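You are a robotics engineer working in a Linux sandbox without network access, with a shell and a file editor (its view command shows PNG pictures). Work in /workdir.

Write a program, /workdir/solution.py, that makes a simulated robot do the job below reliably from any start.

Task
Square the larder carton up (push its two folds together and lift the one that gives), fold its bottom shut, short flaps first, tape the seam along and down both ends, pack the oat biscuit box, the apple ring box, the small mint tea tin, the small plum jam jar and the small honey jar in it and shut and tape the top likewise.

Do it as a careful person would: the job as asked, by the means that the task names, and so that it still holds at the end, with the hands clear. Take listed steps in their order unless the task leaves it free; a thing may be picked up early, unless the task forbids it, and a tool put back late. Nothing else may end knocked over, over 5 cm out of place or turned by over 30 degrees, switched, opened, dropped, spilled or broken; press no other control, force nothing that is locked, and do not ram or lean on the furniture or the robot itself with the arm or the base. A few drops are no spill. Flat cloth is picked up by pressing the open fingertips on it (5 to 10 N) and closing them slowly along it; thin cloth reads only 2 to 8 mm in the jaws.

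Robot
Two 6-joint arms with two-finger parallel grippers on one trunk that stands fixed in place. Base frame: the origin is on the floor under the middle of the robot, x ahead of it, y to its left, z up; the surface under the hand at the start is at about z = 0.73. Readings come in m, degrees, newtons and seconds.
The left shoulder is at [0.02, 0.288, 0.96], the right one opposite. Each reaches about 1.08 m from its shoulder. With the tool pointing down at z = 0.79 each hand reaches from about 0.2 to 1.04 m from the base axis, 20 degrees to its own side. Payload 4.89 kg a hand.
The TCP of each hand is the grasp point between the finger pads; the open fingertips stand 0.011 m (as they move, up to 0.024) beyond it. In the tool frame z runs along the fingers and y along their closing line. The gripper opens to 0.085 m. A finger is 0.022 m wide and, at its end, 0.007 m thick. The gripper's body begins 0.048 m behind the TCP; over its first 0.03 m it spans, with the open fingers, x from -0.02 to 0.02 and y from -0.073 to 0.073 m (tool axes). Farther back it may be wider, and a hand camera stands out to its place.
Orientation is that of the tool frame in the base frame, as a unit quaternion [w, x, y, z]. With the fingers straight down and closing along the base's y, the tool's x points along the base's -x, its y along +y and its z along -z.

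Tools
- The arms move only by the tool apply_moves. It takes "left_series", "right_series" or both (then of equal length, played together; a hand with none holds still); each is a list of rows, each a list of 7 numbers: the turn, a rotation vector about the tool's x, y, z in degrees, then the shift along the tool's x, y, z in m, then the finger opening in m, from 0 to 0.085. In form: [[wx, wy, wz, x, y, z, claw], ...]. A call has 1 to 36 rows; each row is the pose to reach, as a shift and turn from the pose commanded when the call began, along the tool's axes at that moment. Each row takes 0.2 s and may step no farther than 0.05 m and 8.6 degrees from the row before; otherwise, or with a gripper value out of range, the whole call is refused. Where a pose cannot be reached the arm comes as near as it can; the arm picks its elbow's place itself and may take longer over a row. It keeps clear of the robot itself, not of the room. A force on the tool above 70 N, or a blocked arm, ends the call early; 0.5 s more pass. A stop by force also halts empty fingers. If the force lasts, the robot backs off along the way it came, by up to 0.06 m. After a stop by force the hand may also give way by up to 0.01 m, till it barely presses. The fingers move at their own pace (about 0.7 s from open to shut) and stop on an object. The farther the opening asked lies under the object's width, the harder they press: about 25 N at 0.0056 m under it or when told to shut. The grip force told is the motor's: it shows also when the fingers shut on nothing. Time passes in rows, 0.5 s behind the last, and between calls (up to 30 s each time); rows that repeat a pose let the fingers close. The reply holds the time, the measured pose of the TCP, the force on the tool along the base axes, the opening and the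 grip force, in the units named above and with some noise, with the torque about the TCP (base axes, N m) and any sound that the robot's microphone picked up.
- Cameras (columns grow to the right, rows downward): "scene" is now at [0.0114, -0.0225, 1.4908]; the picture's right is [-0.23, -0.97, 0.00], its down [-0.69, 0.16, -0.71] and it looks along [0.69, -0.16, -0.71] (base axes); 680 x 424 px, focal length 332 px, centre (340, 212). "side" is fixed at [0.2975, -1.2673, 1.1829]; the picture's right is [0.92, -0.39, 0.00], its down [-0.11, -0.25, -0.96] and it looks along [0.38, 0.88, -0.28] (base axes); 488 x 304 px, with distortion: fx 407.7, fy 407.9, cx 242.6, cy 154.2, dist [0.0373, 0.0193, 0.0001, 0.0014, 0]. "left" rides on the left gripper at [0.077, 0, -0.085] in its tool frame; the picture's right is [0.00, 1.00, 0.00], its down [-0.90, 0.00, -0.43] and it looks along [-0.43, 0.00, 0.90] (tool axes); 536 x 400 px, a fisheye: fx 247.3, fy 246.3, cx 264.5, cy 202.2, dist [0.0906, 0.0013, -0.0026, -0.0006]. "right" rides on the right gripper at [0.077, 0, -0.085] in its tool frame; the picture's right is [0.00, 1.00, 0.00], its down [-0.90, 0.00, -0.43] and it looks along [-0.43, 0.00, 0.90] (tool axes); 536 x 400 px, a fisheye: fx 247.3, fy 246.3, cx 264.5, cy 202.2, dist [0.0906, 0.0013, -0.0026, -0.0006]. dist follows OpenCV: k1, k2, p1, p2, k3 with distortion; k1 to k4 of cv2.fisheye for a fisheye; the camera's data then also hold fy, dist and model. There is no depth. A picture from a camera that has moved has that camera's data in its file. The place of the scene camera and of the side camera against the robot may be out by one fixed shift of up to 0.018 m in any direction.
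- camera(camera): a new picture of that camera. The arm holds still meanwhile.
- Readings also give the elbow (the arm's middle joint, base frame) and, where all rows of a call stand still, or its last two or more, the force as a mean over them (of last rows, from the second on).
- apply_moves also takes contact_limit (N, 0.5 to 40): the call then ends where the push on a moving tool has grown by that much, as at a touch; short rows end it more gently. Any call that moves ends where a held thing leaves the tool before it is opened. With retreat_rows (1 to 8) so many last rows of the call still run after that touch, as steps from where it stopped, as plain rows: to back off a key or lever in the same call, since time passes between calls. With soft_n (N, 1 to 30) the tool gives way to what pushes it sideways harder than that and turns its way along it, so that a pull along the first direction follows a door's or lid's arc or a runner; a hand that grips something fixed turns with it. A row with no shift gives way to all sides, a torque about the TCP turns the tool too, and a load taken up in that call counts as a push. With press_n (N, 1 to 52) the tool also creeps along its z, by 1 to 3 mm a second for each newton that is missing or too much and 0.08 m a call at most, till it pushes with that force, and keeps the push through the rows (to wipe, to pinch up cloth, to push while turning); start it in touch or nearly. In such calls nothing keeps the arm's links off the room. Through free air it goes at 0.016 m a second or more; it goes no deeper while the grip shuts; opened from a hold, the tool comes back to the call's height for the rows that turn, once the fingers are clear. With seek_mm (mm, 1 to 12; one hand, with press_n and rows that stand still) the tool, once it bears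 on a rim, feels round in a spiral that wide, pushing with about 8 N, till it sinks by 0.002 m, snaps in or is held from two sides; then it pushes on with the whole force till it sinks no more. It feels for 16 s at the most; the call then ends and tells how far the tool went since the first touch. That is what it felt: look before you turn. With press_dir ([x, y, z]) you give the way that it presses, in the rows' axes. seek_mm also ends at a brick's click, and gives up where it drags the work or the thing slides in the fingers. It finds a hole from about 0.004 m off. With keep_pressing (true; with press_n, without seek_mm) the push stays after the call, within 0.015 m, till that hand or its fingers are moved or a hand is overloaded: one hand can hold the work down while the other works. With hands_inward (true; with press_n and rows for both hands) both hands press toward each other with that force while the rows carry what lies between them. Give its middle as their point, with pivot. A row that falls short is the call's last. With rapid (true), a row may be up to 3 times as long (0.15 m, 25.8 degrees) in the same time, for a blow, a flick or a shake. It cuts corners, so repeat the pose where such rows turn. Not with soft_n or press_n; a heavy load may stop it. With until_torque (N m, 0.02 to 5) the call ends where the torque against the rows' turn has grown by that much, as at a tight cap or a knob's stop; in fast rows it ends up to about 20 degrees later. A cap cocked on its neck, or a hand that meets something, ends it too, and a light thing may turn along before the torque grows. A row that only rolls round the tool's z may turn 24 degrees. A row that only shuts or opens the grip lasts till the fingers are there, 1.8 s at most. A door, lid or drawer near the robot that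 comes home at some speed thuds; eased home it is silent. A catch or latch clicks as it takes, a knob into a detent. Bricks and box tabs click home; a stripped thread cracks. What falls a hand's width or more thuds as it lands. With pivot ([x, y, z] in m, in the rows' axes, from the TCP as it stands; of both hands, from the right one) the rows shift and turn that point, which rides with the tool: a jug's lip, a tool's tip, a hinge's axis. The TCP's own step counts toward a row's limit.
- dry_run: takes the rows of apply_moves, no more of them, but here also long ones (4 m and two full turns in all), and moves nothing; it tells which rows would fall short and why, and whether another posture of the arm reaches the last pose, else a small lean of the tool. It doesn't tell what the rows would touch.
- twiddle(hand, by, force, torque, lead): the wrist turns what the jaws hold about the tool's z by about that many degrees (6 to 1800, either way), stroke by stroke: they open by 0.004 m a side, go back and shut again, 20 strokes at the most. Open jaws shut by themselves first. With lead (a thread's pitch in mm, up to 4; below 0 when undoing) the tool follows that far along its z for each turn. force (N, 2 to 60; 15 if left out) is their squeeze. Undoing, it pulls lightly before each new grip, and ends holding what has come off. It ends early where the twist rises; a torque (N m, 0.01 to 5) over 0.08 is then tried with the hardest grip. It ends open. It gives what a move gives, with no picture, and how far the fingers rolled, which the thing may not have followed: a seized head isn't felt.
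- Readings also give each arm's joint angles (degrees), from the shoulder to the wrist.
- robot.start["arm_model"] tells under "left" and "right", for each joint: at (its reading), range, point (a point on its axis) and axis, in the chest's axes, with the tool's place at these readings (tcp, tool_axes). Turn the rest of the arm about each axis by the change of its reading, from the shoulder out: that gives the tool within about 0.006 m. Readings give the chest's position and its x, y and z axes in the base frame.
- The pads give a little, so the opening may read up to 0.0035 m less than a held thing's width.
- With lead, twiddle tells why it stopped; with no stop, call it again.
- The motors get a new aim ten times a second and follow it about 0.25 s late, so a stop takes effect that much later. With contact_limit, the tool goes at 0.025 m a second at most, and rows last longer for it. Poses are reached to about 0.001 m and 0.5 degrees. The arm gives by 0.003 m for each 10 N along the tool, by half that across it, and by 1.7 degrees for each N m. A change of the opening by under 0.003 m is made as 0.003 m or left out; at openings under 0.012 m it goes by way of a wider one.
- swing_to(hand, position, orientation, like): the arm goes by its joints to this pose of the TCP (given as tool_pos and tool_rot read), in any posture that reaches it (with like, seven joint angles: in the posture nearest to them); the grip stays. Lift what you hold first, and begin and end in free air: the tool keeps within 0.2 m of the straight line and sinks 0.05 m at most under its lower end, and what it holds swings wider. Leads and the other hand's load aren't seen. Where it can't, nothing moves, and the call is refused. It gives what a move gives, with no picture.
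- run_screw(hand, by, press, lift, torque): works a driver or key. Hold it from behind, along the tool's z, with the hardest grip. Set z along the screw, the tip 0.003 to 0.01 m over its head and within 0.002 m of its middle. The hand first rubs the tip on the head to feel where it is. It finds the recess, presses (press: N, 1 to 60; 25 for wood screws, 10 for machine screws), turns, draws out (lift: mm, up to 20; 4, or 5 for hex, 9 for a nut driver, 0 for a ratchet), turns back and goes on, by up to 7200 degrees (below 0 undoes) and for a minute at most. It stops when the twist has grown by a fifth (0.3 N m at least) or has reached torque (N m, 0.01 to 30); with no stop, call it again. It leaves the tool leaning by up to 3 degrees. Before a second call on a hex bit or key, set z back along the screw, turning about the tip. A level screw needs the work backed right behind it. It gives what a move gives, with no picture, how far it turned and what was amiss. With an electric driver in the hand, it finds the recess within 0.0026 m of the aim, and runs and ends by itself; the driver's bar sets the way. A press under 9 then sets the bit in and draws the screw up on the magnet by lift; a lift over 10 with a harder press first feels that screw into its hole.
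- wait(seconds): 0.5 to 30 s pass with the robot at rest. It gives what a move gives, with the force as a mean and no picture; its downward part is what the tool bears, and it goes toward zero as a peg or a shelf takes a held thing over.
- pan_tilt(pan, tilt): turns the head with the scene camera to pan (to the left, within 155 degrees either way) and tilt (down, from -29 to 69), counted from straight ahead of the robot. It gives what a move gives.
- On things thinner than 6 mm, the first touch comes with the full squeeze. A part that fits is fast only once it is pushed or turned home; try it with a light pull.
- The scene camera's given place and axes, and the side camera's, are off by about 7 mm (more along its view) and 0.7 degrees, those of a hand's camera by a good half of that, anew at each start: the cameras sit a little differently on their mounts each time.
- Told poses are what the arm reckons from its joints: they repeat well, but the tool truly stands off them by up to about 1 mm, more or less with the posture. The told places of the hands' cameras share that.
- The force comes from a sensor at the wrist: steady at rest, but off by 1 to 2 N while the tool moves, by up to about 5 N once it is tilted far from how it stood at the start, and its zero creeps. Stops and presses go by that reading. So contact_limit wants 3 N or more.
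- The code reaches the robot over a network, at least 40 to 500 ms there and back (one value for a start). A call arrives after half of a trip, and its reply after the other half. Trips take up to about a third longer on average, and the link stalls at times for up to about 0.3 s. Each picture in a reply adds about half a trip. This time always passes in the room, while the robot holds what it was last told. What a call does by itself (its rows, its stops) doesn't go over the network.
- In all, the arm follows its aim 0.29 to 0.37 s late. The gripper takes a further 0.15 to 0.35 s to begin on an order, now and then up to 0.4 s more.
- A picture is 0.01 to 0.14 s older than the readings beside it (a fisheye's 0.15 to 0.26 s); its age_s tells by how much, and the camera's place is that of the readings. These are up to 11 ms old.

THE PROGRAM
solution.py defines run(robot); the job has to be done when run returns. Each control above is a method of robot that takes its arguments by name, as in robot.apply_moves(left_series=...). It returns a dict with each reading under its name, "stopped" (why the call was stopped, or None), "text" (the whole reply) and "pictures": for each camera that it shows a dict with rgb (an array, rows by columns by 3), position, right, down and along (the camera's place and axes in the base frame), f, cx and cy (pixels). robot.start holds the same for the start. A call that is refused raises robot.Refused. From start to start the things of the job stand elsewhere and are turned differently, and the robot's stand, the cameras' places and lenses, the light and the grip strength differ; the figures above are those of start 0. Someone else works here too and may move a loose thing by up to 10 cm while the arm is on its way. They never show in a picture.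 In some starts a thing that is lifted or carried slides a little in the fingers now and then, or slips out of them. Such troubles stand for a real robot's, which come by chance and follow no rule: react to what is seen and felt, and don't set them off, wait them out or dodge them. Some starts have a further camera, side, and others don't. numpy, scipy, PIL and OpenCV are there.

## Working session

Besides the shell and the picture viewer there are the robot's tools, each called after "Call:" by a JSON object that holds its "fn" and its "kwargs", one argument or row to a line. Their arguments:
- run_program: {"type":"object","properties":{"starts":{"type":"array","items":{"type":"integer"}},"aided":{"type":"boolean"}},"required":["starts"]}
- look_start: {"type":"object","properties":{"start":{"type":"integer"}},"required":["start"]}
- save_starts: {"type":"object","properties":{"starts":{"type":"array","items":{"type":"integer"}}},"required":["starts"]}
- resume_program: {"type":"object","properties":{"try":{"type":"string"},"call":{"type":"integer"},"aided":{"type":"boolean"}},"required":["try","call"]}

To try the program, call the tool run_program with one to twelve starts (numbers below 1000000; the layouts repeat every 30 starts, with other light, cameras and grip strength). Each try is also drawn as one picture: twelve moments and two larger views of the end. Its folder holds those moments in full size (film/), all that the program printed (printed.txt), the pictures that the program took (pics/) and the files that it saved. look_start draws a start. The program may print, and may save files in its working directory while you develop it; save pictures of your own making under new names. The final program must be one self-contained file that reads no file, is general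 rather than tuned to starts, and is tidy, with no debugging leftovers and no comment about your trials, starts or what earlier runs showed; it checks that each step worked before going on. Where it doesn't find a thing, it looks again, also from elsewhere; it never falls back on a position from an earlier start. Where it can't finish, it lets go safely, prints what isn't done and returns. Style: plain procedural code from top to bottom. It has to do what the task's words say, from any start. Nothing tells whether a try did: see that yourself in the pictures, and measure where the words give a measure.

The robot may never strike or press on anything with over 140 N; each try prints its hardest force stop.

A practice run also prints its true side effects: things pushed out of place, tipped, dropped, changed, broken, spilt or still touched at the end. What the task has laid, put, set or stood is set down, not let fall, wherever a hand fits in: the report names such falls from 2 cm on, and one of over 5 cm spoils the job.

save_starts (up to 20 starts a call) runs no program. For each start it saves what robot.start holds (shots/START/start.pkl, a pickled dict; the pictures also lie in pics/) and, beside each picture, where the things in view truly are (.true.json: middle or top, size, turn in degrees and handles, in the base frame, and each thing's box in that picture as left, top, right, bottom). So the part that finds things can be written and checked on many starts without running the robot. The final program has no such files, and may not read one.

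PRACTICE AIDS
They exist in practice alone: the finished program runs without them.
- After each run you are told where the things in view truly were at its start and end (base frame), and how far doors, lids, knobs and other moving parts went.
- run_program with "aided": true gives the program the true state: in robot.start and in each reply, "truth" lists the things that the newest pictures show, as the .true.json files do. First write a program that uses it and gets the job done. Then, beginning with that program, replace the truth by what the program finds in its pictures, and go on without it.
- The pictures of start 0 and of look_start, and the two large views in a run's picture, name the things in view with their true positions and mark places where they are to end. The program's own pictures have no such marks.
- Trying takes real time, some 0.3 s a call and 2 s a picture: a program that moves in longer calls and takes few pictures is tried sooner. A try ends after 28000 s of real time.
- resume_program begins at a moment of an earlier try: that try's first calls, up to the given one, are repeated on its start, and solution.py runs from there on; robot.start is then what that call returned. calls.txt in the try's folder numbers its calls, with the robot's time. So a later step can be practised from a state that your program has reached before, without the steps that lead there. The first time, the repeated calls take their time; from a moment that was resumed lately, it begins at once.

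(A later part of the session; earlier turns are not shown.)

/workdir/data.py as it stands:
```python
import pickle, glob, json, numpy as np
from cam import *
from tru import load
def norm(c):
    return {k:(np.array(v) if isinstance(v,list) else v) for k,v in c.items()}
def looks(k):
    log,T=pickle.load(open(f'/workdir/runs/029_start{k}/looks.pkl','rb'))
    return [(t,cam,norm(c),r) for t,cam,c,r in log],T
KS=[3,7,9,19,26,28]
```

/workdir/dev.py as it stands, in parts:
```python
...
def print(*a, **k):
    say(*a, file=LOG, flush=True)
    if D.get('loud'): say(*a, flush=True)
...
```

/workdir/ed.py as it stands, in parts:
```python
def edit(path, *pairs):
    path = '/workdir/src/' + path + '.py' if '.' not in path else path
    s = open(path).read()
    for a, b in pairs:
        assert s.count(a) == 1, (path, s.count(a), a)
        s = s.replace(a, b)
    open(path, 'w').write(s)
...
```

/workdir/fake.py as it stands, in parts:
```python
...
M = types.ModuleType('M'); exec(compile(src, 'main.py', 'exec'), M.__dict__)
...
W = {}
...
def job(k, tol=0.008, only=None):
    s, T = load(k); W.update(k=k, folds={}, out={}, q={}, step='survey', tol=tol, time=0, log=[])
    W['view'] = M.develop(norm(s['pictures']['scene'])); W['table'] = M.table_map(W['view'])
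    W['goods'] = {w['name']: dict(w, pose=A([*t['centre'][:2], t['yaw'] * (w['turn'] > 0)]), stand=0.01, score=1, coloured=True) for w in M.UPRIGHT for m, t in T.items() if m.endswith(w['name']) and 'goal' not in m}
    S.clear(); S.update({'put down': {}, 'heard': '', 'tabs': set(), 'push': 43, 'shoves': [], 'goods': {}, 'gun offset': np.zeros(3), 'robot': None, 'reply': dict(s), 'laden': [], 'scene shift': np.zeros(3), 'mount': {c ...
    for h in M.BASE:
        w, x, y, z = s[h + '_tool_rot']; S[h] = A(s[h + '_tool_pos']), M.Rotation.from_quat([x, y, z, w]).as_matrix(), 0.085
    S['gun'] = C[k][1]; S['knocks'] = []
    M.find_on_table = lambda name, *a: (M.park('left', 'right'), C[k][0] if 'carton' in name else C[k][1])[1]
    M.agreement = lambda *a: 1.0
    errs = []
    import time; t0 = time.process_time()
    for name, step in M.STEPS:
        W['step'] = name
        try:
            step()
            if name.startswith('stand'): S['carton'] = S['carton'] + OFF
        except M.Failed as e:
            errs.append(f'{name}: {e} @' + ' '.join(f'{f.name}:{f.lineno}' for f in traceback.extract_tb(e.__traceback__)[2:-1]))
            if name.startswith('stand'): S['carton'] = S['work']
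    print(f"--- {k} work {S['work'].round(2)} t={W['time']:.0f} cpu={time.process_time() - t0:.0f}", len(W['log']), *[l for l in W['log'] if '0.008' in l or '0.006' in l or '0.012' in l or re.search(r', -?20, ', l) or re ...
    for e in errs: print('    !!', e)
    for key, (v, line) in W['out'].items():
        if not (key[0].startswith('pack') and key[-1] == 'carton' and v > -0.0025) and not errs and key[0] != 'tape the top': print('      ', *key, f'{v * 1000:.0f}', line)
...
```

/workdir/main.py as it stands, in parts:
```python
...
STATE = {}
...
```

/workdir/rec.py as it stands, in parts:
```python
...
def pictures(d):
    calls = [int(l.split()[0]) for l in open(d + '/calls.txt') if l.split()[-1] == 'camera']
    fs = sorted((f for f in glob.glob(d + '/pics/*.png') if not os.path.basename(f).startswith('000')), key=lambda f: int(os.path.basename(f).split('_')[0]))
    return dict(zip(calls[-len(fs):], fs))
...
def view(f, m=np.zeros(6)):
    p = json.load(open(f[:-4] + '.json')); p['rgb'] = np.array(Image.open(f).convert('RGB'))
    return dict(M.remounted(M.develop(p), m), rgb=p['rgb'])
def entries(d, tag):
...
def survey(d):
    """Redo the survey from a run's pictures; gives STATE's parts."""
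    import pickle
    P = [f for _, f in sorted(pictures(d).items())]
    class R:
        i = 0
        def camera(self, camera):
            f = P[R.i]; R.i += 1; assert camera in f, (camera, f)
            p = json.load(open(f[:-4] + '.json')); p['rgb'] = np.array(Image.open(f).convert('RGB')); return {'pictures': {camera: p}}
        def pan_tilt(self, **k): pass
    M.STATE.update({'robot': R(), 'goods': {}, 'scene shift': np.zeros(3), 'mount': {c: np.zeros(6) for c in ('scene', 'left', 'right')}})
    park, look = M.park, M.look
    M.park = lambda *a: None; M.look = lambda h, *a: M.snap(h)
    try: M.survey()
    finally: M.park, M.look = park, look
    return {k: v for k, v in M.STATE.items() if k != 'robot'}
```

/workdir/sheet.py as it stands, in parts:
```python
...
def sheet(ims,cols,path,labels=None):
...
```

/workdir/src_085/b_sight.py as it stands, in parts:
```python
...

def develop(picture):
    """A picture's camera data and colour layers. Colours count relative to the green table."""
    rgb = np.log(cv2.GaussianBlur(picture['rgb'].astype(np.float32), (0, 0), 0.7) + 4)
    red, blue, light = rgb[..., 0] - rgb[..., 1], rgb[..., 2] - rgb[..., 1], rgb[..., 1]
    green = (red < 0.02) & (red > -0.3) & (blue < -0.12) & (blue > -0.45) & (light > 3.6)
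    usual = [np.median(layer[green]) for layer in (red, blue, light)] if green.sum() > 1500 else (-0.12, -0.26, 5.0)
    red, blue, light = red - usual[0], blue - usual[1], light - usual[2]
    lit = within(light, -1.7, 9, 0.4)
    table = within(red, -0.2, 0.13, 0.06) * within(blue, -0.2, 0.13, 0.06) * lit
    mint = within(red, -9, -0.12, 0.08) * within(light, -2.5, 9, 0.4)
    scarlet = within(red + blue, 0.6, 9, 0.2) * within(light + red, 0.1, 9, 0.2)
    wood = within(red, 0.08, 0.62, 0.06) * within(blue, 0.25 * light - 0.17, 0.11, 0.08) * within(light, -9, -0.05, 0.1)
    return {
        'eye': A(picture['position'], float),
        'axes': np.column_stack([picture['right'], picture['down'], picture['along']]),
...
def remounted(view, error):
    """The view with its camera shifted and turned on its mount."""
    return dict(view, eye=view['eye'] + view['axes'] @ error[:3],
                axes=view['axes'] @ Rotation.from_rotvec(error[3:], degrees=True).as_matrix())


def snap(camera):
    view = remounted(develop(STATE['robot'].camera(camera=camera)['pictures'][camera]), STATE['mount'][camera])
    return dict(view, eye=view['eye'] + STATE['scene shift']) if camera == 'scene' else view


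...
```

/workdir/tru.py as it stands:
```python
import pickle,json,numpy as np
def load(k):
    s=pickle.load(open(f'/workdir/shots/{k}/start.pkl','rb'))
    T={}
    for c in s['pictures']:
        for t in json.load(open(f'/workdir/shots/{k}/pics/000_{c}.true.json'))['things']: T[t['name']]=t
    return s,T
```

View /tmp/v.png

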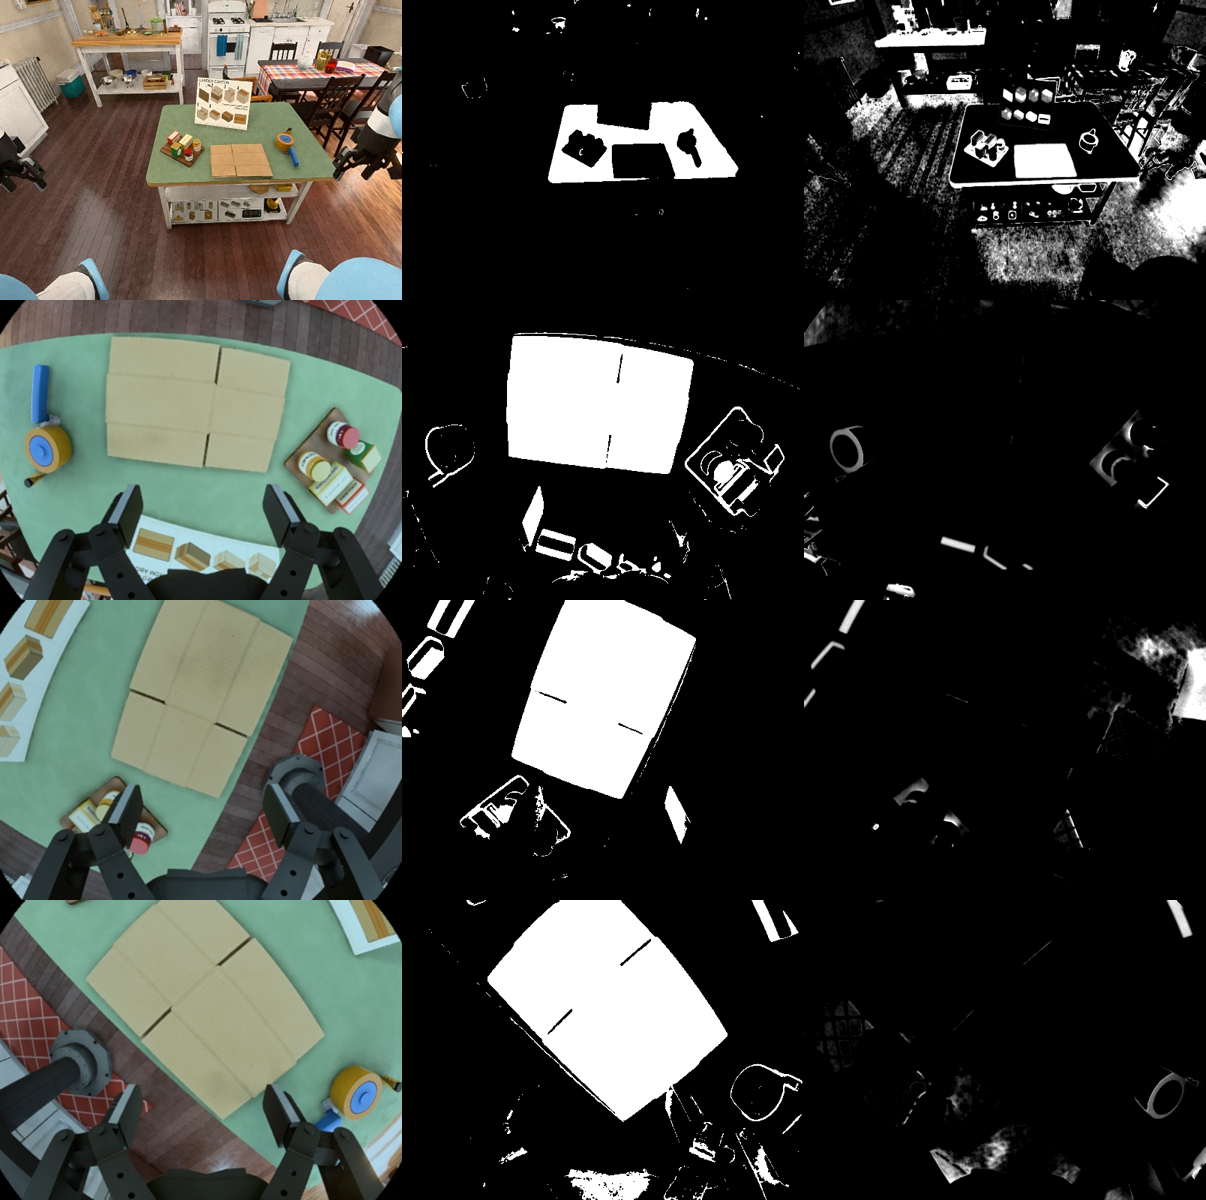

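```bash
cd /workdir; cat > t_cast.py <<'E'
import rec, main as M, numpy as np, cv2, glob, json, pickle, sys
from PIL import Image
A=np.array
def layers(f):
    rgb=np.log(cv2.GaussianBlur(np.array(Image.open(f).convert('RGB')).astype(np.float32),(0,0),0.7)+4)
    return rgb[...,0]-rgb[...,1],rgb[...,2]-rgb[...,1],rgb[...,1]
out={}
for d in sorted(glob.glob('runs/0[678]*_start1[0-9][0-9]')):
    fs=sorted(glob.glob(d+'/pics/*.png'))
    if len(fs)<8: continue
    row={}
    for cam in ('scene','right','left'):
        us=[]
        for f in [f for f in fs if cam in f][:40:3]:
            red,blue,light=layers(f)
            green = (red < 0.02) & (red > -0.3) & (blue < -0.12) & (blue > -0.45) & (light > 3.6)
            if green.sum()>1500: us.append([np.median(l[green]) for l in (red,blue,light)]+[green.sum()])
        row[cam]=A(us)
    out[d]=row
    print(d[5:],' | '.join(f"{c[0]} {np.median(u[:,0]):.2f} {np.median(u[:,1]):.2f} {np.median(u[:,2]):.1f} sd {u[:,0].std():.2f} {u[:,1].std():.2f} {u[:,2].std():.2f}" for c,u in row.items() if len(u)))
E
python t_cast.py; ls runs/085_start172/pics | head; cat runs/085_start172/pics/000_right.json
```

```text
064_start101 s -0.13 -0.22 5.1 sd 0.00 0.00 0.01 | r -0.10 -0.20 5.3 sd 0.00 0.01 0.07 | l -0.16 -0.18 5.4 sd 0.00 0.00 0.00
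064_start102 s -0.09 -0.25 5.1 sd 0.00 0.00 0.04 | r -0.01 -0.29 5.2 sd 0.00 0.01 0.06 | l -0.01 -0.19 5.6 sd 0.01 0.02 0.00
064_start103 s -0.11 -0.25 4.9 sd 0.00 0.01 0.07 | r -0.11 -0.21 5.1 sd 0.01 0.01 0.05 | l -0.14 -0.20 5.3 sd 0.00 0.00 0.00
064_start104 s -0.13 -0.26 5.0 sd 0.01 0.01 0.11 | r -0.14 -0.24 5.3 sd 0.00 0.01 0.04 | l -0.11 -0.25 5.2 sd 0.00 0.01 0.17
064_start105 s -0.13 -0.29 5.0 sd 0.00 0.00 0.01 | r -0.16 -0.24 5.2 sd 0.01 0.00 0.07 | l -0.17 -0.23 5.3 sd 0.00 0.00 0.00
064_start106 s -0.18 -0.27 4.9 sd 0.00 0.01 0.09 | r -0.14 -0.25 5.2 sd 0.00 0.00 0.05 | l -0.14 -0.26 5.4 sd 0.00 0.00 0.00
064_start107 s -0.16 -0.23 5.1 sd 0.00 0.00 0.02 | r -0.09 -0.26 5.2 sd 0.00 0.01 0.04 | l -0.11 -0.24 5.3 sd 0.00 0.00 0.08
064_start108 s -0.15 -0.26 5.0 sd 0.00 0.01 0.07 | r -0.12 -0.23 5.2 sd 0.00 0.01 0.04 | l -0.13 -0.24 5.2 sd 0.00 0.00 0.00
064_start109 s -0.12 -0.24 5.1 sd 0.00 0.01 0.08 | r -0.15 -0.19 5.3 sd 0.00 0.01 0.05 | l -0.14 -0.21 5.2 sd 0.00 0.01 0.08
064_start110 s -0.14 -0.28 5.1 sd 0.00 0.01 0.07 | r -0.10 -0.29 5.2 sd 0.01 0.01 0.03 | l -0.12 -0.27 5.2 sd 0.00 0.00 0.04
064_start116 s -0.15 -0.25 4.8 sd 0.00 0.01 0.05 | r -0.09 -0.27 5.0 sd 0.00 0.01 0.05 | l -0.10 -0.27 5.0 sd 0.01 0.01 0.00
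064_start127 s -0.18 -0.22 4.9 sd 0.00 0.01 0.06 | r -0.18 -0.19 5.1 sd 0.00 0.01 0.06 | l -0.16 -0.20 5.3 sd 0.00 0.00 0.00
065_start113 s -0.08 -0.27 5.1 sd 0.00 0.01 0.09 | r -0.14 -0.22 5.1 sd 0.00 0.01 0.06 | l -0.12 -0.21 5.2 sd 0.00 0.00 0.01
065_start114 s -0.08 -0.39 5.2 sd 0.00 0.00 0.09 | r -0.17 -0.23 5.3 sd 0.00 0.01 0.06 | l -0.13 -0.26 5.3 sd 0.00 0.00 0.00
065_start115 s -0.09 -0.30 4.9 sd 0.00 0.00 0.02 | r -0.11 -0.25 5.1 sd 0.00 0.01 0.06 | l -0.09 -0.25 5.2 sd 0.00 0.01 0.09
065_start117 s -0.19 -0.20 4.9 sd 0.00 0.00 0.07 | r -0.16 -0.18 5.1 sd 0.00 0.00 0.08 | l -0.17 -0.17 5.1 sd 0.01 0.00 0.03
065_start118 s -0.17 -0.24 5.0 sd 0.01 0.01 0.09 | r -0.14 -0.23 5.2 sd 0.00 0.01 0.06 | l -0.14 -0.22 5.4 sd 0.00 0.00 0.00
065_start119 s -0.21 -0.23 4.8 sd 0.01 0.01 0.08 | r -0.20 -0.19 5.1 sd 0.00 0.00 0.04 | l -0.20 -0.18 5.1 sd 0.00 0.00 0.01
065_start120 s -0.13 -0.29 4.8 sd 0.00 0.01 0.04 | r -0.13 -0.27 5.2 sd 0.00 0.01 0.05 | l -0.08 -0.26 5.1 sd 0.00 0.01 0.06
065_start121 s -0.17 -0.22 5.0 sd 0.00 0.00 0.03 | r -0.07 -0.28 5.0 sd 0.00 0.01 0.06 | l -0.08 -0.27 5.2 sd 0.01 0.01 0.02
065_start122 s -0.14 -0.29 5.0 sd 0.00 0.00 0.03 | r -0.10 -0.28 5.3 sd 0.00 0.01 0.06 | l -0.08 -0.31 5.3 sd 0.00 0.00 0.00
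065_start123 s -0.11 -0.25 5.1 sd 0.00 0.00 0.03 | r -0.11 -0.24 5.3 sd 0.00 0.00 0.05 | l -0.10 -0.23 5.2 sd 0.00 0.00 0.03
065_start124 s -0.14 -0.25 5.0 sd 0.00 0.00 0.05 | r -0.14 -0.21 5.3 sd 0.00 0.00 0.06 | l -0.27 -0.15 5.2 sd 0.00 0.01 0.03
065_start132 s -0.15 -0.28 4.9 sd 0.01 0.01 0.06 | r -0.14 -0.24 4.9 sd 0.01 0.01 0.06 | l -0.12 -0.22 5.2 sd 0.00 0.00 0.00
071_start125 s -0.10 -0.27 4.8 sd 0.01 0.01 0.07 | r -0.04 -0.26 5.1 sd 0.00 0.01 0.07 | l -0.14 -0.20 5.2 sd 0.00 0.00 0.00
071_start126 s -0.22 -0.18 5.1 sd 0.00 0.01 0.07 | r -0.13 -0.19 5.1 sd 0.00 0.01 0.06 | l -0.13 -0.21 5.0 sd 0.00 0.00 0.04
071_start128 s -0.11 -0.23 5.1 sd 0.00 0.01 0.07 | r -0.07 -0.23 5.3 sd 0.00 0.01 0.05 | l -0.10 -0.22 5.3 sd 0.00 0.00 0.04
071_start129 s -0.09 -0.26 4.9 sd 0.00 0.01 0.07 | r -0.09 -0.26 5.1 sd 0.00 0.00 0.04 | l -0.12 -0.21 5.2 sd 0.00 0.00 0.02
071_start130 s -0.08 -0.27 4.8 sd 0.00 0.00 0.03 | r -0.13 -0.20 5.0 sd 0.00 0.00 0.05 | l -0.08 -0.21 5.4 sd 0.00 0.00 0.00
071_start131 s -0.16 -0.22 4.9 sd 0.00 0.00 0.01 | r -0.13 -0.23 5.1 sd 0.01 0.01 0.04 | l -0.14 -0.22 5.1 sd 0.00 0.00 0.00
071_start133 s -0.13 -0.25 5.1 sd 0.00 0.00 0.06 | r -0.13 -0.24 5.2 sd 0.00 0.01 0.07 | l -0.12 -0.25 5.4 sd 0.00 0.00 0.00
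071_start134 s -0.13 -0.26 5.2 sd 0.00 0.00 0.02 | r -0.13 -0.21 5.2 sd 0.00 0.00 0.07 | l -0.12 -0.24 5.2 sd 0.00 0.01 0.14
071_start135 s -0.13 -0.28 4.8 sd 0.00 0.01 0.07 | r -0.16 -0.19 5.1 sd 0.00 0.00 0.06 | l -0.13 -0.19 5.5 sd 0.00 0.00 0.00
071_start136 s -0.15 -0.30 4.9 sd 0.01 0.02 0.09 | r -0.13 -0.27 5.0 sd 0.00 0.01 0.06 | l -0.10 -0.29 5.1 sd 0.00 0.00 0.00
071_start137 s -0.12 -0.27 5.1 sd 0.00 0.01 0.04 | r -0.13 -0.24 5.2 sd 0.00 0.01 0.05 | l -0.10 -0.25 5.3 sd 0.00 0.00 0.07
071_start151 s -0.10 -0.33 4.8 sd 0.01 0.02 0.08 | r -0.12 -0.26 5.1 sd 0.00 0.00 0.03 | l -0.12 -0.24 5.1 sd 0.00 0.00 0.00
073_start151 s -0.10 -0.34 4.7 sd 0.00 0.00 0.01 | r -0.12 -0.26 5.1 sd 0.00 0.00 0.03 | l -0.11 -0.24 5.0 sd 0.00 0.00 0.05
074_start151 s -0.09 -0.35 4.7 sd 0.00 0.01 0.03 | r -0.11 -0.27 5.1 sd 0.00 0.00 0.02 | l -0.11 -0.25 5.0 sd 0.00 0.00 0.08
075_start151 s -0.10 -0.37 4.7 sd 0.00 0.00 0.00 | r -0.11 -0.27 5.1 sd 0.00 0.00 0.03 | l -0.12 -0.29 4.9 sd 0.00 0.00 0.00
076_start138 s -0.18 -0.21 4.9 sd 0.01 0.00 0.06 | r -0.14 -0.19 5.3 sd 0.00 0.00 0.08 | l -0.15 -0.18 5.4 sd 0.00 0.00 0.00
076_start139 s -0.14 -0.26 5.0 sd 0.00 0.00 0.02 | r -0.14 -0.24 5.2 sd 0.00 0.01 0.07 | l -0.15 -0.22 5.3 sd 0.00 0.00 0.03
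076_start140 s -0.19 -0.24 4.9 sd 0.01 0.01 0.04 | r -0.20 -0.19 5.0 sd 0.01 0.01 0.06 | l -0.23 -0.18 5.2 sd 0.00 0.00 0.04
076_start141 s -0.09 -0.32 4.8 sd 0.00 0.01 0.04 | r -0.11 -0.28 5.0 sd 0.00 0.01 0.05 | l -0.15 -0.21 5.2 sd 0.01 0.00 0.02
076_start142 s -0.23 -0.20 4.9 sd 0.00 0.00 0.05 | r -0.14 -0.21 5.3 sd 0.00 0.00 0.08 | l -0.16 -0.18 5.4 sd 0.00 0.00 0.05
076_start143 s -0.23 -0.22 5.0 sd 0.00 0.00 0.01 | r -0.21 -0.18 5.1 sd 0.00 0.01 0.09 | l -0.20 -0.15 5.2 sd 0.00 0.00 0.09
076_start144 s -0.14 -0.28 5.0 sd 0.00 0.00 0.04 | r -0.13 -0.25 5.3 sd 0.00 0.00 0.06 | l -0.17 -0.23 5.4 sd 0.00 0.00 0.00
076_start145 s -0.13 -0.26 5.0 sd 0.00 0.00 0.02 | r -0.08 -0.26 5.2 sd 0.00 0.00 0.07 | l -0.15 -0.22 5.2 sd 0.00 0.00 0.00
076_start146 s -0.10 -0.27 5.1 sd 0.00 0.00 0.03 | r -0.09 -0.25 5.4 sd 0.00 0.00 0.07 | l -0.06 -0.27 5.3 sd 0.00 0.00 0.02
076_start147 s -0.17 -0.24 5.2 sd 0.00 0.00 0.05 | r -0.12 -0.25 5.5 sd 0.03 0.00 0.06 | l -0.07 -0.28 5.4 sd 0.00 0.00 0.02
076_start148 s -0.16 -0.25 4.9 sd 0.01 0.01 0.10 | r -0.10 -0.25 5.1 sd 0.01 0.01 0.07 | l -0.15 -0.20 5.2 sd 0.00 0.00 0.00
076_start149 s -0.17 -0.24 4.9 sd 0.00 0.01 0.07 | r -0.14 -0.22 5.2 sd 0.00 0.00 0.09 | l -0.17 -0.21 5.3 sd 0.00 0.00 0.07
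077_start145 s -0.13 -0.26 5.0 sd 0.00 0.00 0.00 | r -0.08 -0.26 5.2 sd 0.00 0.00 0.02 | l -0.14 -0.23 5.2 sd 0.00 0.00 0.00
078_start130 s -0.09 -0.28 4.7 sd 0.00 0.00 0.02 | r -0.13 -0.20 5.1 sd 0.00 0.00 0.06 | l -0.08 -0.22 5.4 sd 0.00 0.00 0.02
079_start130 s -0.09 -0.28 4.7 sd 0.00 0.00 0.01 | r -0.13 -0.21 4.9 sd 0.00 0.00 0.04 | l -0.08 -0.22 5.2 sd 0.00 0.00 0.00
080_start137 s -0.13 -0.28 5.0 sd 0.00 0.00 0.01 | r -0.13 -0.24 5.2 sd 0.00 0.01 0.07 | l -0.10 -0.25 5.3 sd 0.00 0.00 0.07
081_start150 s -0.12 -0.39 4.7 sd 0.00 0.00 0.00 | r -0.16 -0.29 5.0 sd 0.01 0.01 0.04 | l -0.13 -0.31 5.0 sd 0.00 0.00 0.10
081_start152 s -0.15 -0.24 5.0 sd 0.00 0.00 0.02 | r -0.13 -0.24 5.1 sd 0.00 0.01 0.05 | l -0.13 -0.22 5.3 sd 0.00 0.00 0.00
081_start153 s -0.14 -0.26 5.0 sd 0.00 0.01 0.06 | r -0.13 -0.23 5.1 sd 0.00 0.00 0.08 | l -0.20 -0.18 5.2 sd 0.00 0.00 0.06
081_start154 s -0.12 -0.31 4.8 sd 0.01 0.01 0.05 | r -0.14 -0.25 5.1 sd 0.00 0.01 0.08 | l -0.15 -0.26 5.1 sd 0.00 0.01 0.03
081_start155 s -0.14 -0.32 4.8 sd 0.00 0.02 0.08 | r -0.14 -0.27 5.1 sd 0.00 0.01 0.04 | l -0.09 -0.30 5.1 sd 0.00 0.01 0.02
081_start156 s -0.13 -0.24 5.1 sd 0.00 0.00 0.04 | r -0.14 -0.22 5.2 sd 0.00 0.01 0.06 | l -0.15 -0.20 5.3 sd 0.00 0.00 0.02
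081_start157 s -0.14 -0.23 5.1 sd 0.00 0.01 0.04 | r -0.06 -0.28 5.0 sd 0.00 0.01 0.05 | l -0.08 -0.25 5.2 sd 0.00 0.00 0.00
081_start158 s -0.15 -0.27 5.0 sd 0.00 0.00 0.04 | r -0.13 -0.26 5.1 sd 0.00 0.01 0.06 | l -0.11 -0.26 5.2 sd 0.01 0.01 0.09
081_start159 s -0.15 -0.22 5.1 sd 0.01 0.01 0.07 | r -0.16 -0.19 5.0 sd 0.01 0.00 0.05 | l -0.13 -0.17 5.2 sd 0.00 0.00 0.02
081_start160 s -0.21 -0.21 5.1 sd 0.00 0.00 0.03 | r -0.16 -0.21 5.2 sd 0.01 0.00 0.12 | l -0.19 -0.19 5.4 sd 0.00 0.00 0.01
081_start161 s -0.09 -0.30 4.9 sd 0.00 0.01 0.04 | r -0.12 -0.25 5.2 sd 0.00 0.01 0.06 | l -0.07 -0.24 5.2 sd 0.00 0.00 0.00
081_start178 s -0.20 -0.26 4.8 sd 0.01 0.02 0.09 | r -0.16 -0.23 5.0 sd 0.00 0.00 0.03 | l -0.17 -0.23 5.2 sd 0.00 0.00 0.00
082_start157 s -0.15 -0.23 5.0 sd 0.00 0.00 0.00 | r -0.06 -0.28 5.0 sd 0.00 0.00 0.04 | l -0.08 -0.25 5.1 sd 0.00 0.00 0.00
083_start157 s -0.15 -0.23 5.1 sd 0.00 0.00 0.00 | r -0.05 -0.28 5.0 sd 0.00 0.00 0.06 | l -0.08 -0.25 5.1 sd 0.00 0.00 0.00
084_start157 s -0.15 -0.23 5.1 sd 0.00 0.00 0.01 | r -0.05 -0.28 5.1 sd 0.00 0.01 0.10 | l -0.07 -0.25 5.0 sd 0.00 0.00 0.00
085_start162 s -0.18 -0.25 5.0 sd 0.00 0.00 0.05 | r -0.16 -0.23 5.2 sd 0.01 0.01 0.06 | l -0.17 -0.22 5.3 sd 0.00 0.00 0.00
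085_start163 s -0.13 -0.29 4.8 sd 0.00 0.01 0.06 | r -0.11 -0.24 5.1 sd 0.01 0.01 0.08 | l -0.14 -0.23 5.0 sd 0.00 0.01 0.07
085_start164 s -0.11 -0.27 5.0 sd 0.00 0.00 0.02 | r -0.11 -0.23 5.4 sd 0.00 0.00 0.06 | l -0.12 -0.24 5.3 sd 0.00 0.00 0.02
085_start165 s -0.18 -0.19 4.9 sd 0.00 0.00 0.05 | r -0.17 -0.18 5.2 sd 0.01 0.01 0.04 | l -0.17 -0.18 5.3 sd 0.00 0.00 0.10
085_start166 s -0.13 -0.26 5.0 sd 0.00 0.00 0.05 | r -0.13 -0.20 5.2 sd 0.01 0.00 0.07 | l -0.11 -0.22 5.2 sd 0.00 0.01 0.22
085_start167 s -0.09 -0.25 5.0 sd 0.00 0.00 0.05 | r -0.12 -0.24 5.2 sd 0.00 0.01 0.09 | l -0.05 -0.25 5.2 sd 0.00 0.00 0.03
085_start168 s -0.11 -0.29 5.1 sd 0.01 0.01 0.10 | r -0.09 -0.27 5.2 sd 0.00 0.00 0.04 | l -0.12 -0.23 5.3 sd 0.00 0.00 0.00
085_start169 s -0.15 -0.24 4.9 sd 0.00 0.00 0.04 | r -0.13 -0.20 5.1 sd 0.00 0.01 0.06 | l -0.16 -0.19 5.0 sd 0.01 0.00 0.06
085_start170 s -0.17 -0.21 5.0 sd 0.00 0.00 0.05 | r -0.19 -0.19 5.1 sd 0.00 0.01 0.06 | l -0.06 -0.24 5.0 sd 0.00 0.00 0.01
085_start171 s -0.06 -0.29 5.1 sd 0.00 0.00 0.04 | r -0.09 -0.24 5.2 sd 0.00 0.01 0.06 | l -0.09 -0.27 5.2 sd 0.01 0.01 0.06
085_start172 s -0.10 -0.30 5.1 sd 0.00 0.00 0.03 | r -0.02 -0.20 5.2 sd 0.00 0.00 0.06 | l -0.09 -0.28 5.3 sd 0.00 0.00 0.00
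085_start173 s -0.15 -0.28 4.9 sd 0.00 0.00 0.03 | r -0.12 -0.26 5.3 sd 0.00 0.01 0.04 | l -0.15 -0.23 5.3 sd 0.00 0.00 0.04
000_left.json
000_left.png
000_right.json
000_right.png
000_scene.json
000_scene.png
000_side.json
000_side.png
004_scene.json
004_scene.png
{"position": [0.4362, -0.3495, 1.1772], "right": [-0.003, 1.0, -0.0008], "down": [0.903, 0.003, 0.4297], "along": [0.4297, 0.0005, -0.903], "f": 247.3, "cx": 264.5, "cy": 202.2, "fy": 246.3, "dist": [0.0906, 0.0013, -0.0026, -0.0006], "model": "fisheye", "age_s": 0.232}
```

```bash
cd /workdir; cat > t_tint.py <<'E'
import numpy as np, cv2, glob, sys, time
from PIL import Image
A=np.array
def colours(rgb):
    rgb=np.log(cv2.GaussianBlur(rgb.astype(np.float32),(0,0),0.7)+4)
    return rgb[...,0]-rgb[...,1],rgb[...,2]-rgb[...,1],rgb[...,1]
def tint(red,blue,light):
    edges=np.arange(-0.825,0.5,0.05)
    counts=np.histogram2d(red[light>4],blue[light>4],[edges,edges])[0]
    large=edges[np.argwhere(counts>1500)]+0.025
    return min(large,key=lambda t:t.max()+t.sum(),default=None)
rng=np.random.default_rng(0)
bad=0;n=0;D=[]
for d in sorted(glob.glob('runs/0[678][1456]_start1[0-9][0-9]')):
    fs=sorted(f for f in glob.glob(d+'/pics/*.png') if '/000_' not in f)
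    if len(fs)<8: continue
    for cam in ('scene','right','left'):
        f=next((f for f in fs if cam in f),None)
        if not f: continue
        rgb=np.array(Image.open(f).convert('RGB')).astype(np.float32)
        red,blue,light=colours(rgb)
        green = (red < 0.02) & (red > -0.3) & (blue < -0.12) & (blue > -0.45) & (light > 3.6)
        old=A([np.median(l[green]) for l in (red,blue,light)])
        for k in range(4):
            cast=np.zeros(3) if k==0 else A([rng.uniform(-.25,.25),rng.uniform(-.25,.25),rng.uniform(-.5,.15)])
            red,blue,light=colours(np.clip((rgb+4)*np.exp([cast[0]+cast[2],cast[2],cast[1]+cast[2]])-4,0,255))
            t=tint(red,blue,light); n+=1
            if t is None: print('none',f,cast); continue
            g=(np.abs(red-t[0])<0.14)&(np.abs(blue-t[1])<0.14)&(light>3.6)
            new=A([np.median(l[g]) for l in (red,blue,light)])-cast
            D.append(np.append(t-cast[:2]-old[:2],new-old))
            if np.abs(new-old)[:2].max()>0.015 or abs(new-old)[2]>0.05: bad+=1; print(f,cast.round(2),t.round(2),old.round(2),new.round(2),g.sum())
print(n,bad,np.percentile(D,[1,50,99],axis=0).round(3))
E
python t_tint.py | tail -40
```

```text
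runs/064_start116/pics/007_right.png [ 0.24  0.   -0.01] [ 0.05 -0.1 ] [-0.09 -0.26  5.1 ] [-0.08 -0.22  5.22] 21379
runs/064_start116/pics/007_right.png [ 0.21 -0.01  0.06] [ 0.  -0.1] [-0.09 -0.26  5.1 ] [-0.18 -0.09  5.46] 11275
runs/065_start114/pics/004_scene.png [0. 0. 0.] [-0.1  -0.45] [-0.08 -0.4   5.15] [-0.09 -0.42  5.14] 26105
runs/065_start114/pics/004_scene.png [-0.17  0.04 -0.05] [-0.3 -0.4] [-0.08 -0.4   5.15] [-0.09 -0.42  5.14] 25642
runs/065_start114/pics/004_scene.png [-0.18 -0.09 -0.03] [-0.3  -0.55] [-0.08 -0.4   5.15] [-0.09 -0.42  5.14] 25724
runs/065_start114/pics/004_scene.png [ 0.2  -0.08 -0.34] [ 0.1  -0.55] [-0.08 -0.4   5.15] [-0.09 -0.42  5.14] 25886
runs/065_start120/pics/139_left.png [0.24 0.2  0.12] [0. 0.] [-0.08 -0.28  5.02] [-0.22 -0.2   5.42] 28624
runs/071_start125/pics/007_right.png [ 0.24 -0.21  0.01] [ 0.05 -0.3 ] [-0.04 -0.25  5.1 ] [-0.15 -0.09  5.47] 17511
runs/071_start128/pics/007_right.png [0.23 0.11 0.09] [ 0.   -0.05] [-0.06 -0.22  5.29] [-0.15 -0.19  5.38] 37529
runs/071_start134/pics/004_scene.png [ 0.2  -0.14 -0.48] [-0.1 -0.1] [-0.13 -0.26  5.17] [-0.26  0.01  5.53] 11286
runs/071_start136/pics/160_left.png [0.22 0.03 0.1 ] [ 0.  -0.1] [-0.11 -0.3   4.95] [-0.2  -0.08  5.43] 23241
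runs/076_start148/pics/137_left.png [0.04 0.14 0.05] [-0.1 -0.1] [-0.15 -0.24  5.07] [-0.04 -0.14  5.39] 29864
runs/081_start152/pics/007_right.png [ 0.23 -0.23  0.03] [ 0.  -0.3] [-0.13 -0.23  5.16] [-0.12 -0.19  5.31] 22627
runs/081_start152/pics/141_left.png [0.21 0.17 0.13] [0. 0.] [-0.13 -0.24  5.18] [-0.14 -0.17  5.33] 59105
runs/081_start158/pics/140_left.png [ 0.24 -0.23  0.04] [ 0.  -0.3] [-0.11 -0.28  5.06] [-0.2  -0.06  5.47] 23754
runs/084_start157/pics/244_scene.png [-0.16  0.19  0.08] [-0.45  0.  ] [-0.15 -0.23  5.09] [-0.28 -0.19  5.37] 16010
runs/084_start157/pics/270_left.png [0. 0. 0.] [ 0.05 -0.05] [-0.07 -0.25  5.03] [ 0.09 -0.05  4.91] 44671
runs/084_start157/pics/270_left.png [ 0.12  0.03 -0.48] [0.15 0.  ] [-0.07 -0.25  5.03] [ 0.09 -0.04  5.  ] 36910
runs/084_start157/pics/270_left.png [-0.08 -0.25 -0.3 ] [ 0.   -0.35] [-0.07 -0.25  5.03] [ 0.09 -0.04  4.94] 44577
runs/084_start157/pics/270_left.png [-0.02 -0.07 -0.16] [ 0.  -0.1] [-0.07 -0.25  5.03] [ 0.09 -0.04  5.02] 34835
runs/085_start167/pics/140_left.png [-0.25  0.21  0.05] [-0.3 -0.1] [-0.04 -0.26  5.2 ] [-0.02 -0.23  5.32] 42257
runs/085_start171/pics/004_scene.png [ 0.24 -0.19  0.06] [ 0.  -0.3] [-0.06 -0.29  5.09] [-0.18 -0.07  5.44] 26047
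runs/085_start172/pics/007_right.png [0. 0. 0.] [-0.4  -0.15] [-0.02 -0.19  5.19] [-0.35 -0.13  5.17] 68585
runs/085_start172/pics/007_right.png [-0.2  -0.12 -0.44] [-0.55 -0.3 ] [-0.02 -0.19  5.19] [-0.35 -0.13  5.17] 69720
runs/085_start172/pics/007_right.png [ 0.21 -0.25 -0.27] [-0.15 -0.4 ] [-0.02 -0.19  5.19] [-0.35 -0.13  5.16] 70223
runs/085_start172/pics/007_right.png [-0.17 -0.02  0.09] [-0.5 -0.2] [-0.02 -0.19  5.19] [-0.35 -0.13  5.16] 71804
888 26 [[-0.143 -0.06  -0.094 -0.005 -0.018]
 [-0.019 -0.021 -0.     0.     0.001]
 [ 0.012  0.159  0.005  0.153  0.169]]
```

```bash
cd /workdir; python - <<'E'
s=open('t_tint.py').read()
s=s.replace("if '/000_' not in f","").replace("counts=np.histogram2d(red[light>4],blue[light>4],[edges,edges])[0]","ok=(light>4)&(light+np.maximum(0,np.maximum(red,blue))<5.5)\n    counts=np.histogram2d(red[ok],blue[ok],[edges,edges])[0]")
s=s.replace("if np.abs(new-old)[:2].max()>0.015 or abs(new-old)[2]>0.05","if np.abs(new-old)[:2].max()>0.03 or abs(new-old)[2]>0.08 or g.sum()<8000")
open('t_tint2.py','w').write(s)
E
python t_tint2.py | tail -40
```

```text
runs/064_start101/pics/000_left.png [ 0.06 -0.06  0.15] [-0.1  -0.25] [-0.16 -0.18  5.42] [-0.12 -0.16  5.41] 52607
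runs/064_start102/pics/000_left.png [0. 0. 0.] [ 0.2 -0.2] [-0.   -0.17  5.55] [ 0.28 -0.1   4.94] 80519
runs/064_start102/pics/000_left.png [ 0.2  -0.14 -0.09] [ 0.45 -0.35] [-0.   -0.17  5.55] [ 0.29 -0.11  4.9 ] 74582
runs/064_start116/pics/000_left.png [0. 0. 0.] [-0.1  -0.25] [-0.09 -0.26  5.01] [-0.09 -0.26  5.01] 6145
runs/064_start116/pics/000_left.png [ 0.04 -0.2  -0.25] [-0.05 -0.45] [-0.09 -0.26  5.01] [-0.09 -0.26  5.01] 6226
runs/064_start116/pics/000_left.png [-0.21 -0.01 -0.22] [-0.3 -0.3] [-0.09 -0.26  5.01] [-0.09 -0.26  5.01] 6080
runs/064_start116/pics/000_left.png [-0.04  0.04 -0.42] [-0.15 -0.2 ] [-0.09 -0.26  5.01] [-0.09 -0.26  5.01] 5967
runs/065_start114/pics/000_scene.png [0. 0. 0.] [-0.1  -0.45] [-0.07 -0.39  5.07] [-0.09 -0.44  5.03] 20396
runs/065_start114/pics/000_scene.png [-0.17  0.04 -0.05] [-0.3 -0.4] [-0.07 -0.39  5.07] [-0.09 -0.44  5.03] 20000
runs/065_start114/pics/000_scene.png [-0.18 -0.09 -0.03] [-0.3  -0.55] [-0.07 -0.39  5.07] [-0.09 -0.44  5.03] 20095
runs/065_start114/pics/000_scene.png [ 0.2  -0.08 -0.34] [ 0.1  -0.55] [-0.07 -0.39  5.07] [-0.09 -0.44  5.03] 20204
runs/065_start121/pics/000_left.png [ 0.14  0.17 -0.33] [ 0.05 -0.1 ] [-0.07 -0.26  5.18] [-0.07 -0.26  5.18] 6120
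runs/065_start121/pics/000_left.png [-0.17 -0.15 -0.22] [-0.25 -0.4 ] [-0.07 -0.26  5.18] [-0.07 -0.26  5.18] 6463
runs/071_start128/pics/000_right.png [0.23 0.11 0.09] [ 0.15 -0.15] [-0.06 -0.22  5.35] [-0.1  -0.23  5.33] 76734
runs/076_start147/pics/000_scene.png [ 0.14 -0.25 -0.1 ] [-0.2 -0.2] [-0.17 -0.25  5.08] [-0.35  0.11  5.44] 29657
runs/076_start147/pics/000_right.png [ 0.1  -0.15  0.1 ] [-0.05 -0.4 ] [-0.09 -0.25  5.54] [-0.1  -0.2   5.45] 69041
runs/081_start152/pics/000_scene.png [0.21 0.17 0.13] [ 0.05 -0.1 ] [-0.15 -0.24  5.  ] [-0.21 -0.17  5.42] 74161
runs/084_start157/pics/270_left.png [0. 0. 0.] [ 0.05 -0.05] [-0.07 -0.25  5.03] [ 0.09 -0.05  4.91] 44671
runs/084_start157/pics/270_left.png [-0.16  0.17 -0.21] [-0.05  0.05] [-0.07 -0.25  5.03] [ 0.11 -0.04  4.88] 50630
runs/084_start157/pics/270_left.png [ 0.03  0.13 -0.19] [0.05 0.1 ] [-0.07 -0.25  5.03] [ 0.09 -0.04  5.02] 35328
runs/084_start157/pics/270_left.png [ 0.2  -0.14 -0.18] [ 0.25 -0.2 ] [-0.07 -0.25  5.03] [ 0.09 -0.04  4.97] 41488
runs/085_start171/pics/000_left.png [0. 0. 0.] [-0.1  -0.25] [-0.08 -0.24  5.29] [-0.07 -0.24  5.29] 5274
runs/085_start171/pics/000_left.png [-0.2  -0.12 -0.44] [-0.3  -0.35] [-0.08 -0.24  5.29] [-0.08 -0.24  5.29] 5206
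runs/085_start171/pics/000_left.png [ 0.21 -0.25 -0.27] [ 0.1 -0.5] [-0.08 -0.24  5.29] [-0.08 -0.24  5.29] 5189
runs/085_start171/pics/000_left.png [-0.17 -0.02  0.09] [-0.25 -0.25] [-0.08 -0.24  5.29] [-0.07 -0.24  5.29] 5609
runs/085_start172/pics/000_right.png [0. 0. 0.] [-0.35 -0.15] [-0.03 -0.18  5.32] [-0.34 -0.13  5.33] 28188
runs/085_start172/pics/000_right.png [-0.02  0.03 -0.13] [-0.4 -0.1] [-0.03 -0.18  5.32] [-0.34 -0.13  5.33] 27353
runs/085_start172/pics/000_right.png [ 0.02  0.03 -0.23] [-0.35 -0.1 ] [-0.03 -0.18  5.32] [-0.34 -0.13  5.33] 27583
runs/085_start172/pics/000_right.png [-0.11  0.01 -0.42] [-0.45 -0.15] [-0.03 -0.18  5.32] [-0.34 -0.13  5.33] 28065
900 29 [[-0.057 -0.059 -0.021 -0.006 -0.036]
 [-0.019 -0.019 -0.     0.     0.001]
 [ 0.018  0.031  0.011  0.056  0.019]]
```

```bash
cd /workdir; python - <<'E'
from ed import edit
edit('b_sight' if 'def develop' in open('src/b_sight.py').read() else 'a_base',
('''def develop(picture):
    """A picture's camera data and colour layers. Colours count relative to the green table."""
    rgb = np.log(cv2.GaussianBlur(picture['rgb'].astype(np.float32), (0, 0), 0.7) + 4)
    red, blue, light = rgb[..., 0] - rgb[..., 1], rgb[..., 2] - rgb[..., 1], rgb[..., 1]
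    green = (red < 0.02) & (red > -0.3) & (blue < -0.12) & (blue > -0.45) & (light > 3.6)
    usual = [np.median(layer[green]) for layer in (red, blue, light)] if green.sum() > 1500 else (-0.12, -0.26, 5.0)
''','''def greenest_tint(red, blue):
    """The greenest of the tints that many of these pixels have."""
    edges = np.arange(-0.825, 0.5, 0.05)
    counts = np.histogram2d(red, blue, [edges, edges])[0]
    return min(edges[np.argwhere(counts >= min(1500, counts.max()))] + 0.025, key=lambda tint: tint.max() + tint.sum())


def develop(picture, camera):
    """A picture's camera data and colour layers. Colours count relative to the green table, whose tint differs between cameras."""
    rgb = np.log(cv2.GaussianBlur(picture['rgb'].astype(np.float32), (0, 0), 0.7) + 4)
    red, blue, light = rgb[..., 0] - rgb[..., 1], rgb[..., 2] - rgb[..., 1], rgb[..., 1]
    if camera not in STATE['tint']:
        STATE['tint'][camera] = greenest_tint(red[light > 4], blue[light > 4])
    tint = STATE['tint'][camera]
    green = (np.abs(red - tint[0]) < 0.14) & (np.abs(blue - tint[1]) < 0.14) & (light > 3.6)
    usual = [np.median(layer[green]) for layer in (red, blue, light)] if green.sum() > 1500 else (*tint, 5.0)
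'''),
("develop(STATE['robot'].camera(camera=camera)['pictures'][camera])","develop(STATE['robot'].camera(camera=camera)['pictures'][camera], camera)"))
edit('g_run',("'goods': {}, 'gun offset'","'goods': {}, 'tint': {}, 'gun offset'"))
edit('rec.py',("return dict(M.remounted(M.develop(p), m), rgb=p['rgb'])","""M.STATE.setdefault('tint', {}); key = (os.path.dirname(f), f.rsplit('_', 1)[1])
    if key not in M.STATE['tint']:
        g = min((g for g in glob.glob(key[0] + '/*_' + key[1]) if '/000_' not in g), key=lambda g: int(os.path.basename(g).split('_')[0]), default=f)
        M.develop(dict(p, rgb=np.array(Image.open(g).convert('RGB'))), key)
    return dict(M.remounted(M.develop(p, key), m), rgb=p['rgb'])"""),
("'goods': {}, 'scene shift'","'goods': {}, 'tint': {}, 'scene shift'"))
edit('fake.py',("W['view'] = M.develop(norm(s['pictures']['scene']))","S['tint'] = {}; W['view'] = M.develop(norm(s['pictures']['scene']), 'scene')"))
E
./build.sh; cat > t172b.py <<'E'
import rec, main as M, numpy as np, json
from PIL import Image
from sheet import sheet
np.set_printoptions(precision=3,suppress=True)
M.note=lambda *a,**k:print(*a)
P=rec.pictures('runs/085_start172')
ims=[]
for c,f in list(P.items())[1:3]:
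    v=rec.view(f)
    ims+=[Image.fromarray(v['rgb']).resize((335,250))]+[Image.fromarray((np.clip(v[k]/(2.2 if k=='orange' else 1),0,1)*255).astype(np.uint8)).convert('RGB').resize((335,250)) for k in ('card','blue','orange','goods','red','ruddy','yellow')]
sheet(ims,4,'/tmp/v.png',['rgb','card','blue','orange','goods','red','ruddy','yellow']*2)
try: rec.survey('runs/085_start172')
except Exception as e: print(repr(e))
E
python t172b.py
```

```text
calibration [  0.819  -0.215 -91.11 ] [ 1.504  6.719 -1.224] [ 1.079 -0.541 -0.283] [np.float32(0.98737097), np.float32(0.87733096), np.float32(0.8576563)] [np.float32(0.9633009), np.float32(0.8461977), np.float32(0.80087364)]
AssertionError(('scene', 'runs/085_start172/pics/020_right.png'))
```

View /tmp/v.png

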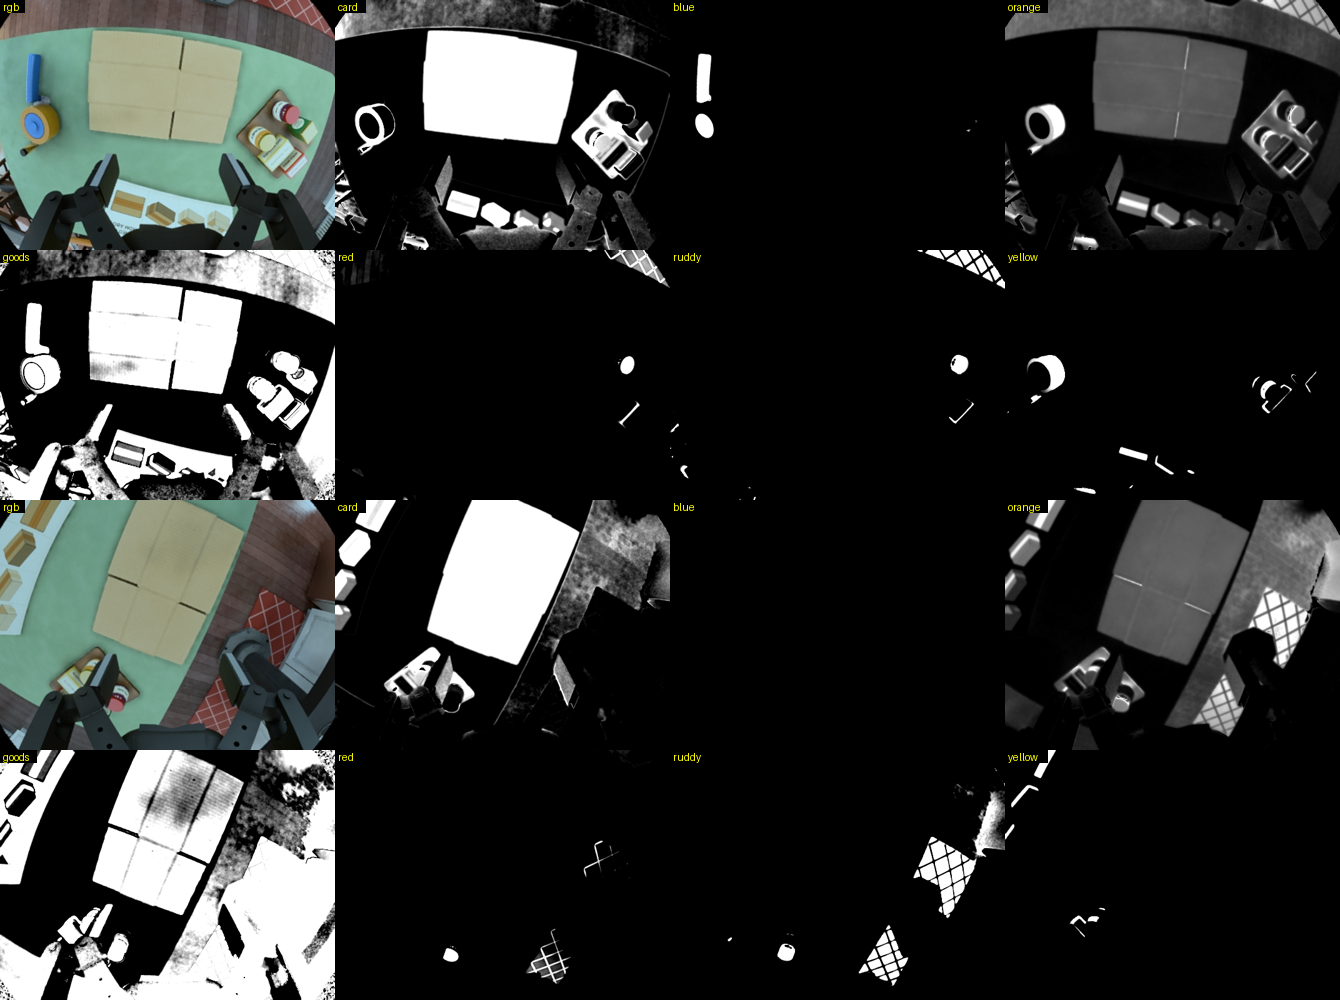

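```bash
cd /workdir; cat runs/085_start162/printed.txt | head -30; wc -l runs/085_start162/calls.txt; sed -n 128,175p runs/085_start162/calls.txt; ls runs/085_start162; python fake.py 12
```

```text
tip the carton over: the left hand cannot reach
tip the carton over: the left hand cannot reach
tip the carton over: the left hand cannot reach
tip the carton over: the left hand cannot reach
tip the carton over: the left hand cannot reach
tip the carton over: the left hand cannot reach
Not done: tip the carton over; stand it top up; pack the oat biscuit box; pack the apple ring box; pack the mint tea tin; pack the plum jam jar; pack the honey jar; fold the top shut; tape the top
200 runs/085_start162/calls.txt
128 471.6 s apply_moves
129 477.6 s apply_moves
130 481.6 s apply_moves
131 484.3 s apply_moves
132 485.7 s apply_moves
133 487.1 s apply_moves
134 490.5 s apply_moves
135 493.9 s apply_moves
136 496.7 s apply_moves
137 498.6 s apply_moves
138 501.2 s apply_moves
139 502.6 s apply_moves
140 502.8 s camera
141 509.9 s apply_moves
142 516.9 s apply_moves
143 522.5 s apply_moves
144 524.5 s apply_moves
145 526.3 s apply_moves
146 533.7 s apply_moves
147 538.4 s apply_moves
148 538.6 s camera
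149 539.8 s camera
150 541.8 s apply_moves
151 542.0 s camera
152 550.8 s apply_moves
153 554.0 s apply_moves
154 560.7 s apply_moves
155 568.0 s apply_moves
156 569.6 s apply_moves
157 575.8 s apply_moves
158 581.5 s apply_moves
159 581.7 s camera
160 590.6 s apply_moves
161 593.8 s apply_moves
162 600.5 s apply_moves
163 607.7 s apply_moves
164 609.4 s apply_moves
165 615.6 s apply_moves
166 621.2 s apply_moves
167 621.5 s camera
168 630.6 s apply_moves
169 633.8 s apply_moves
170 640.5 s apply_moves
171 647.7 s apply_moves
172 649.2 s apply_moves
173 650.9 s apply_moves
174 657.1 s apply_moves
175 662.8 s apply_moves
calls.txt
film
film.png
pics
printed.txt
solution.py
--- 12 work [  0.74  -0.35 -45.  ] t=1128 cpu=8 5
```

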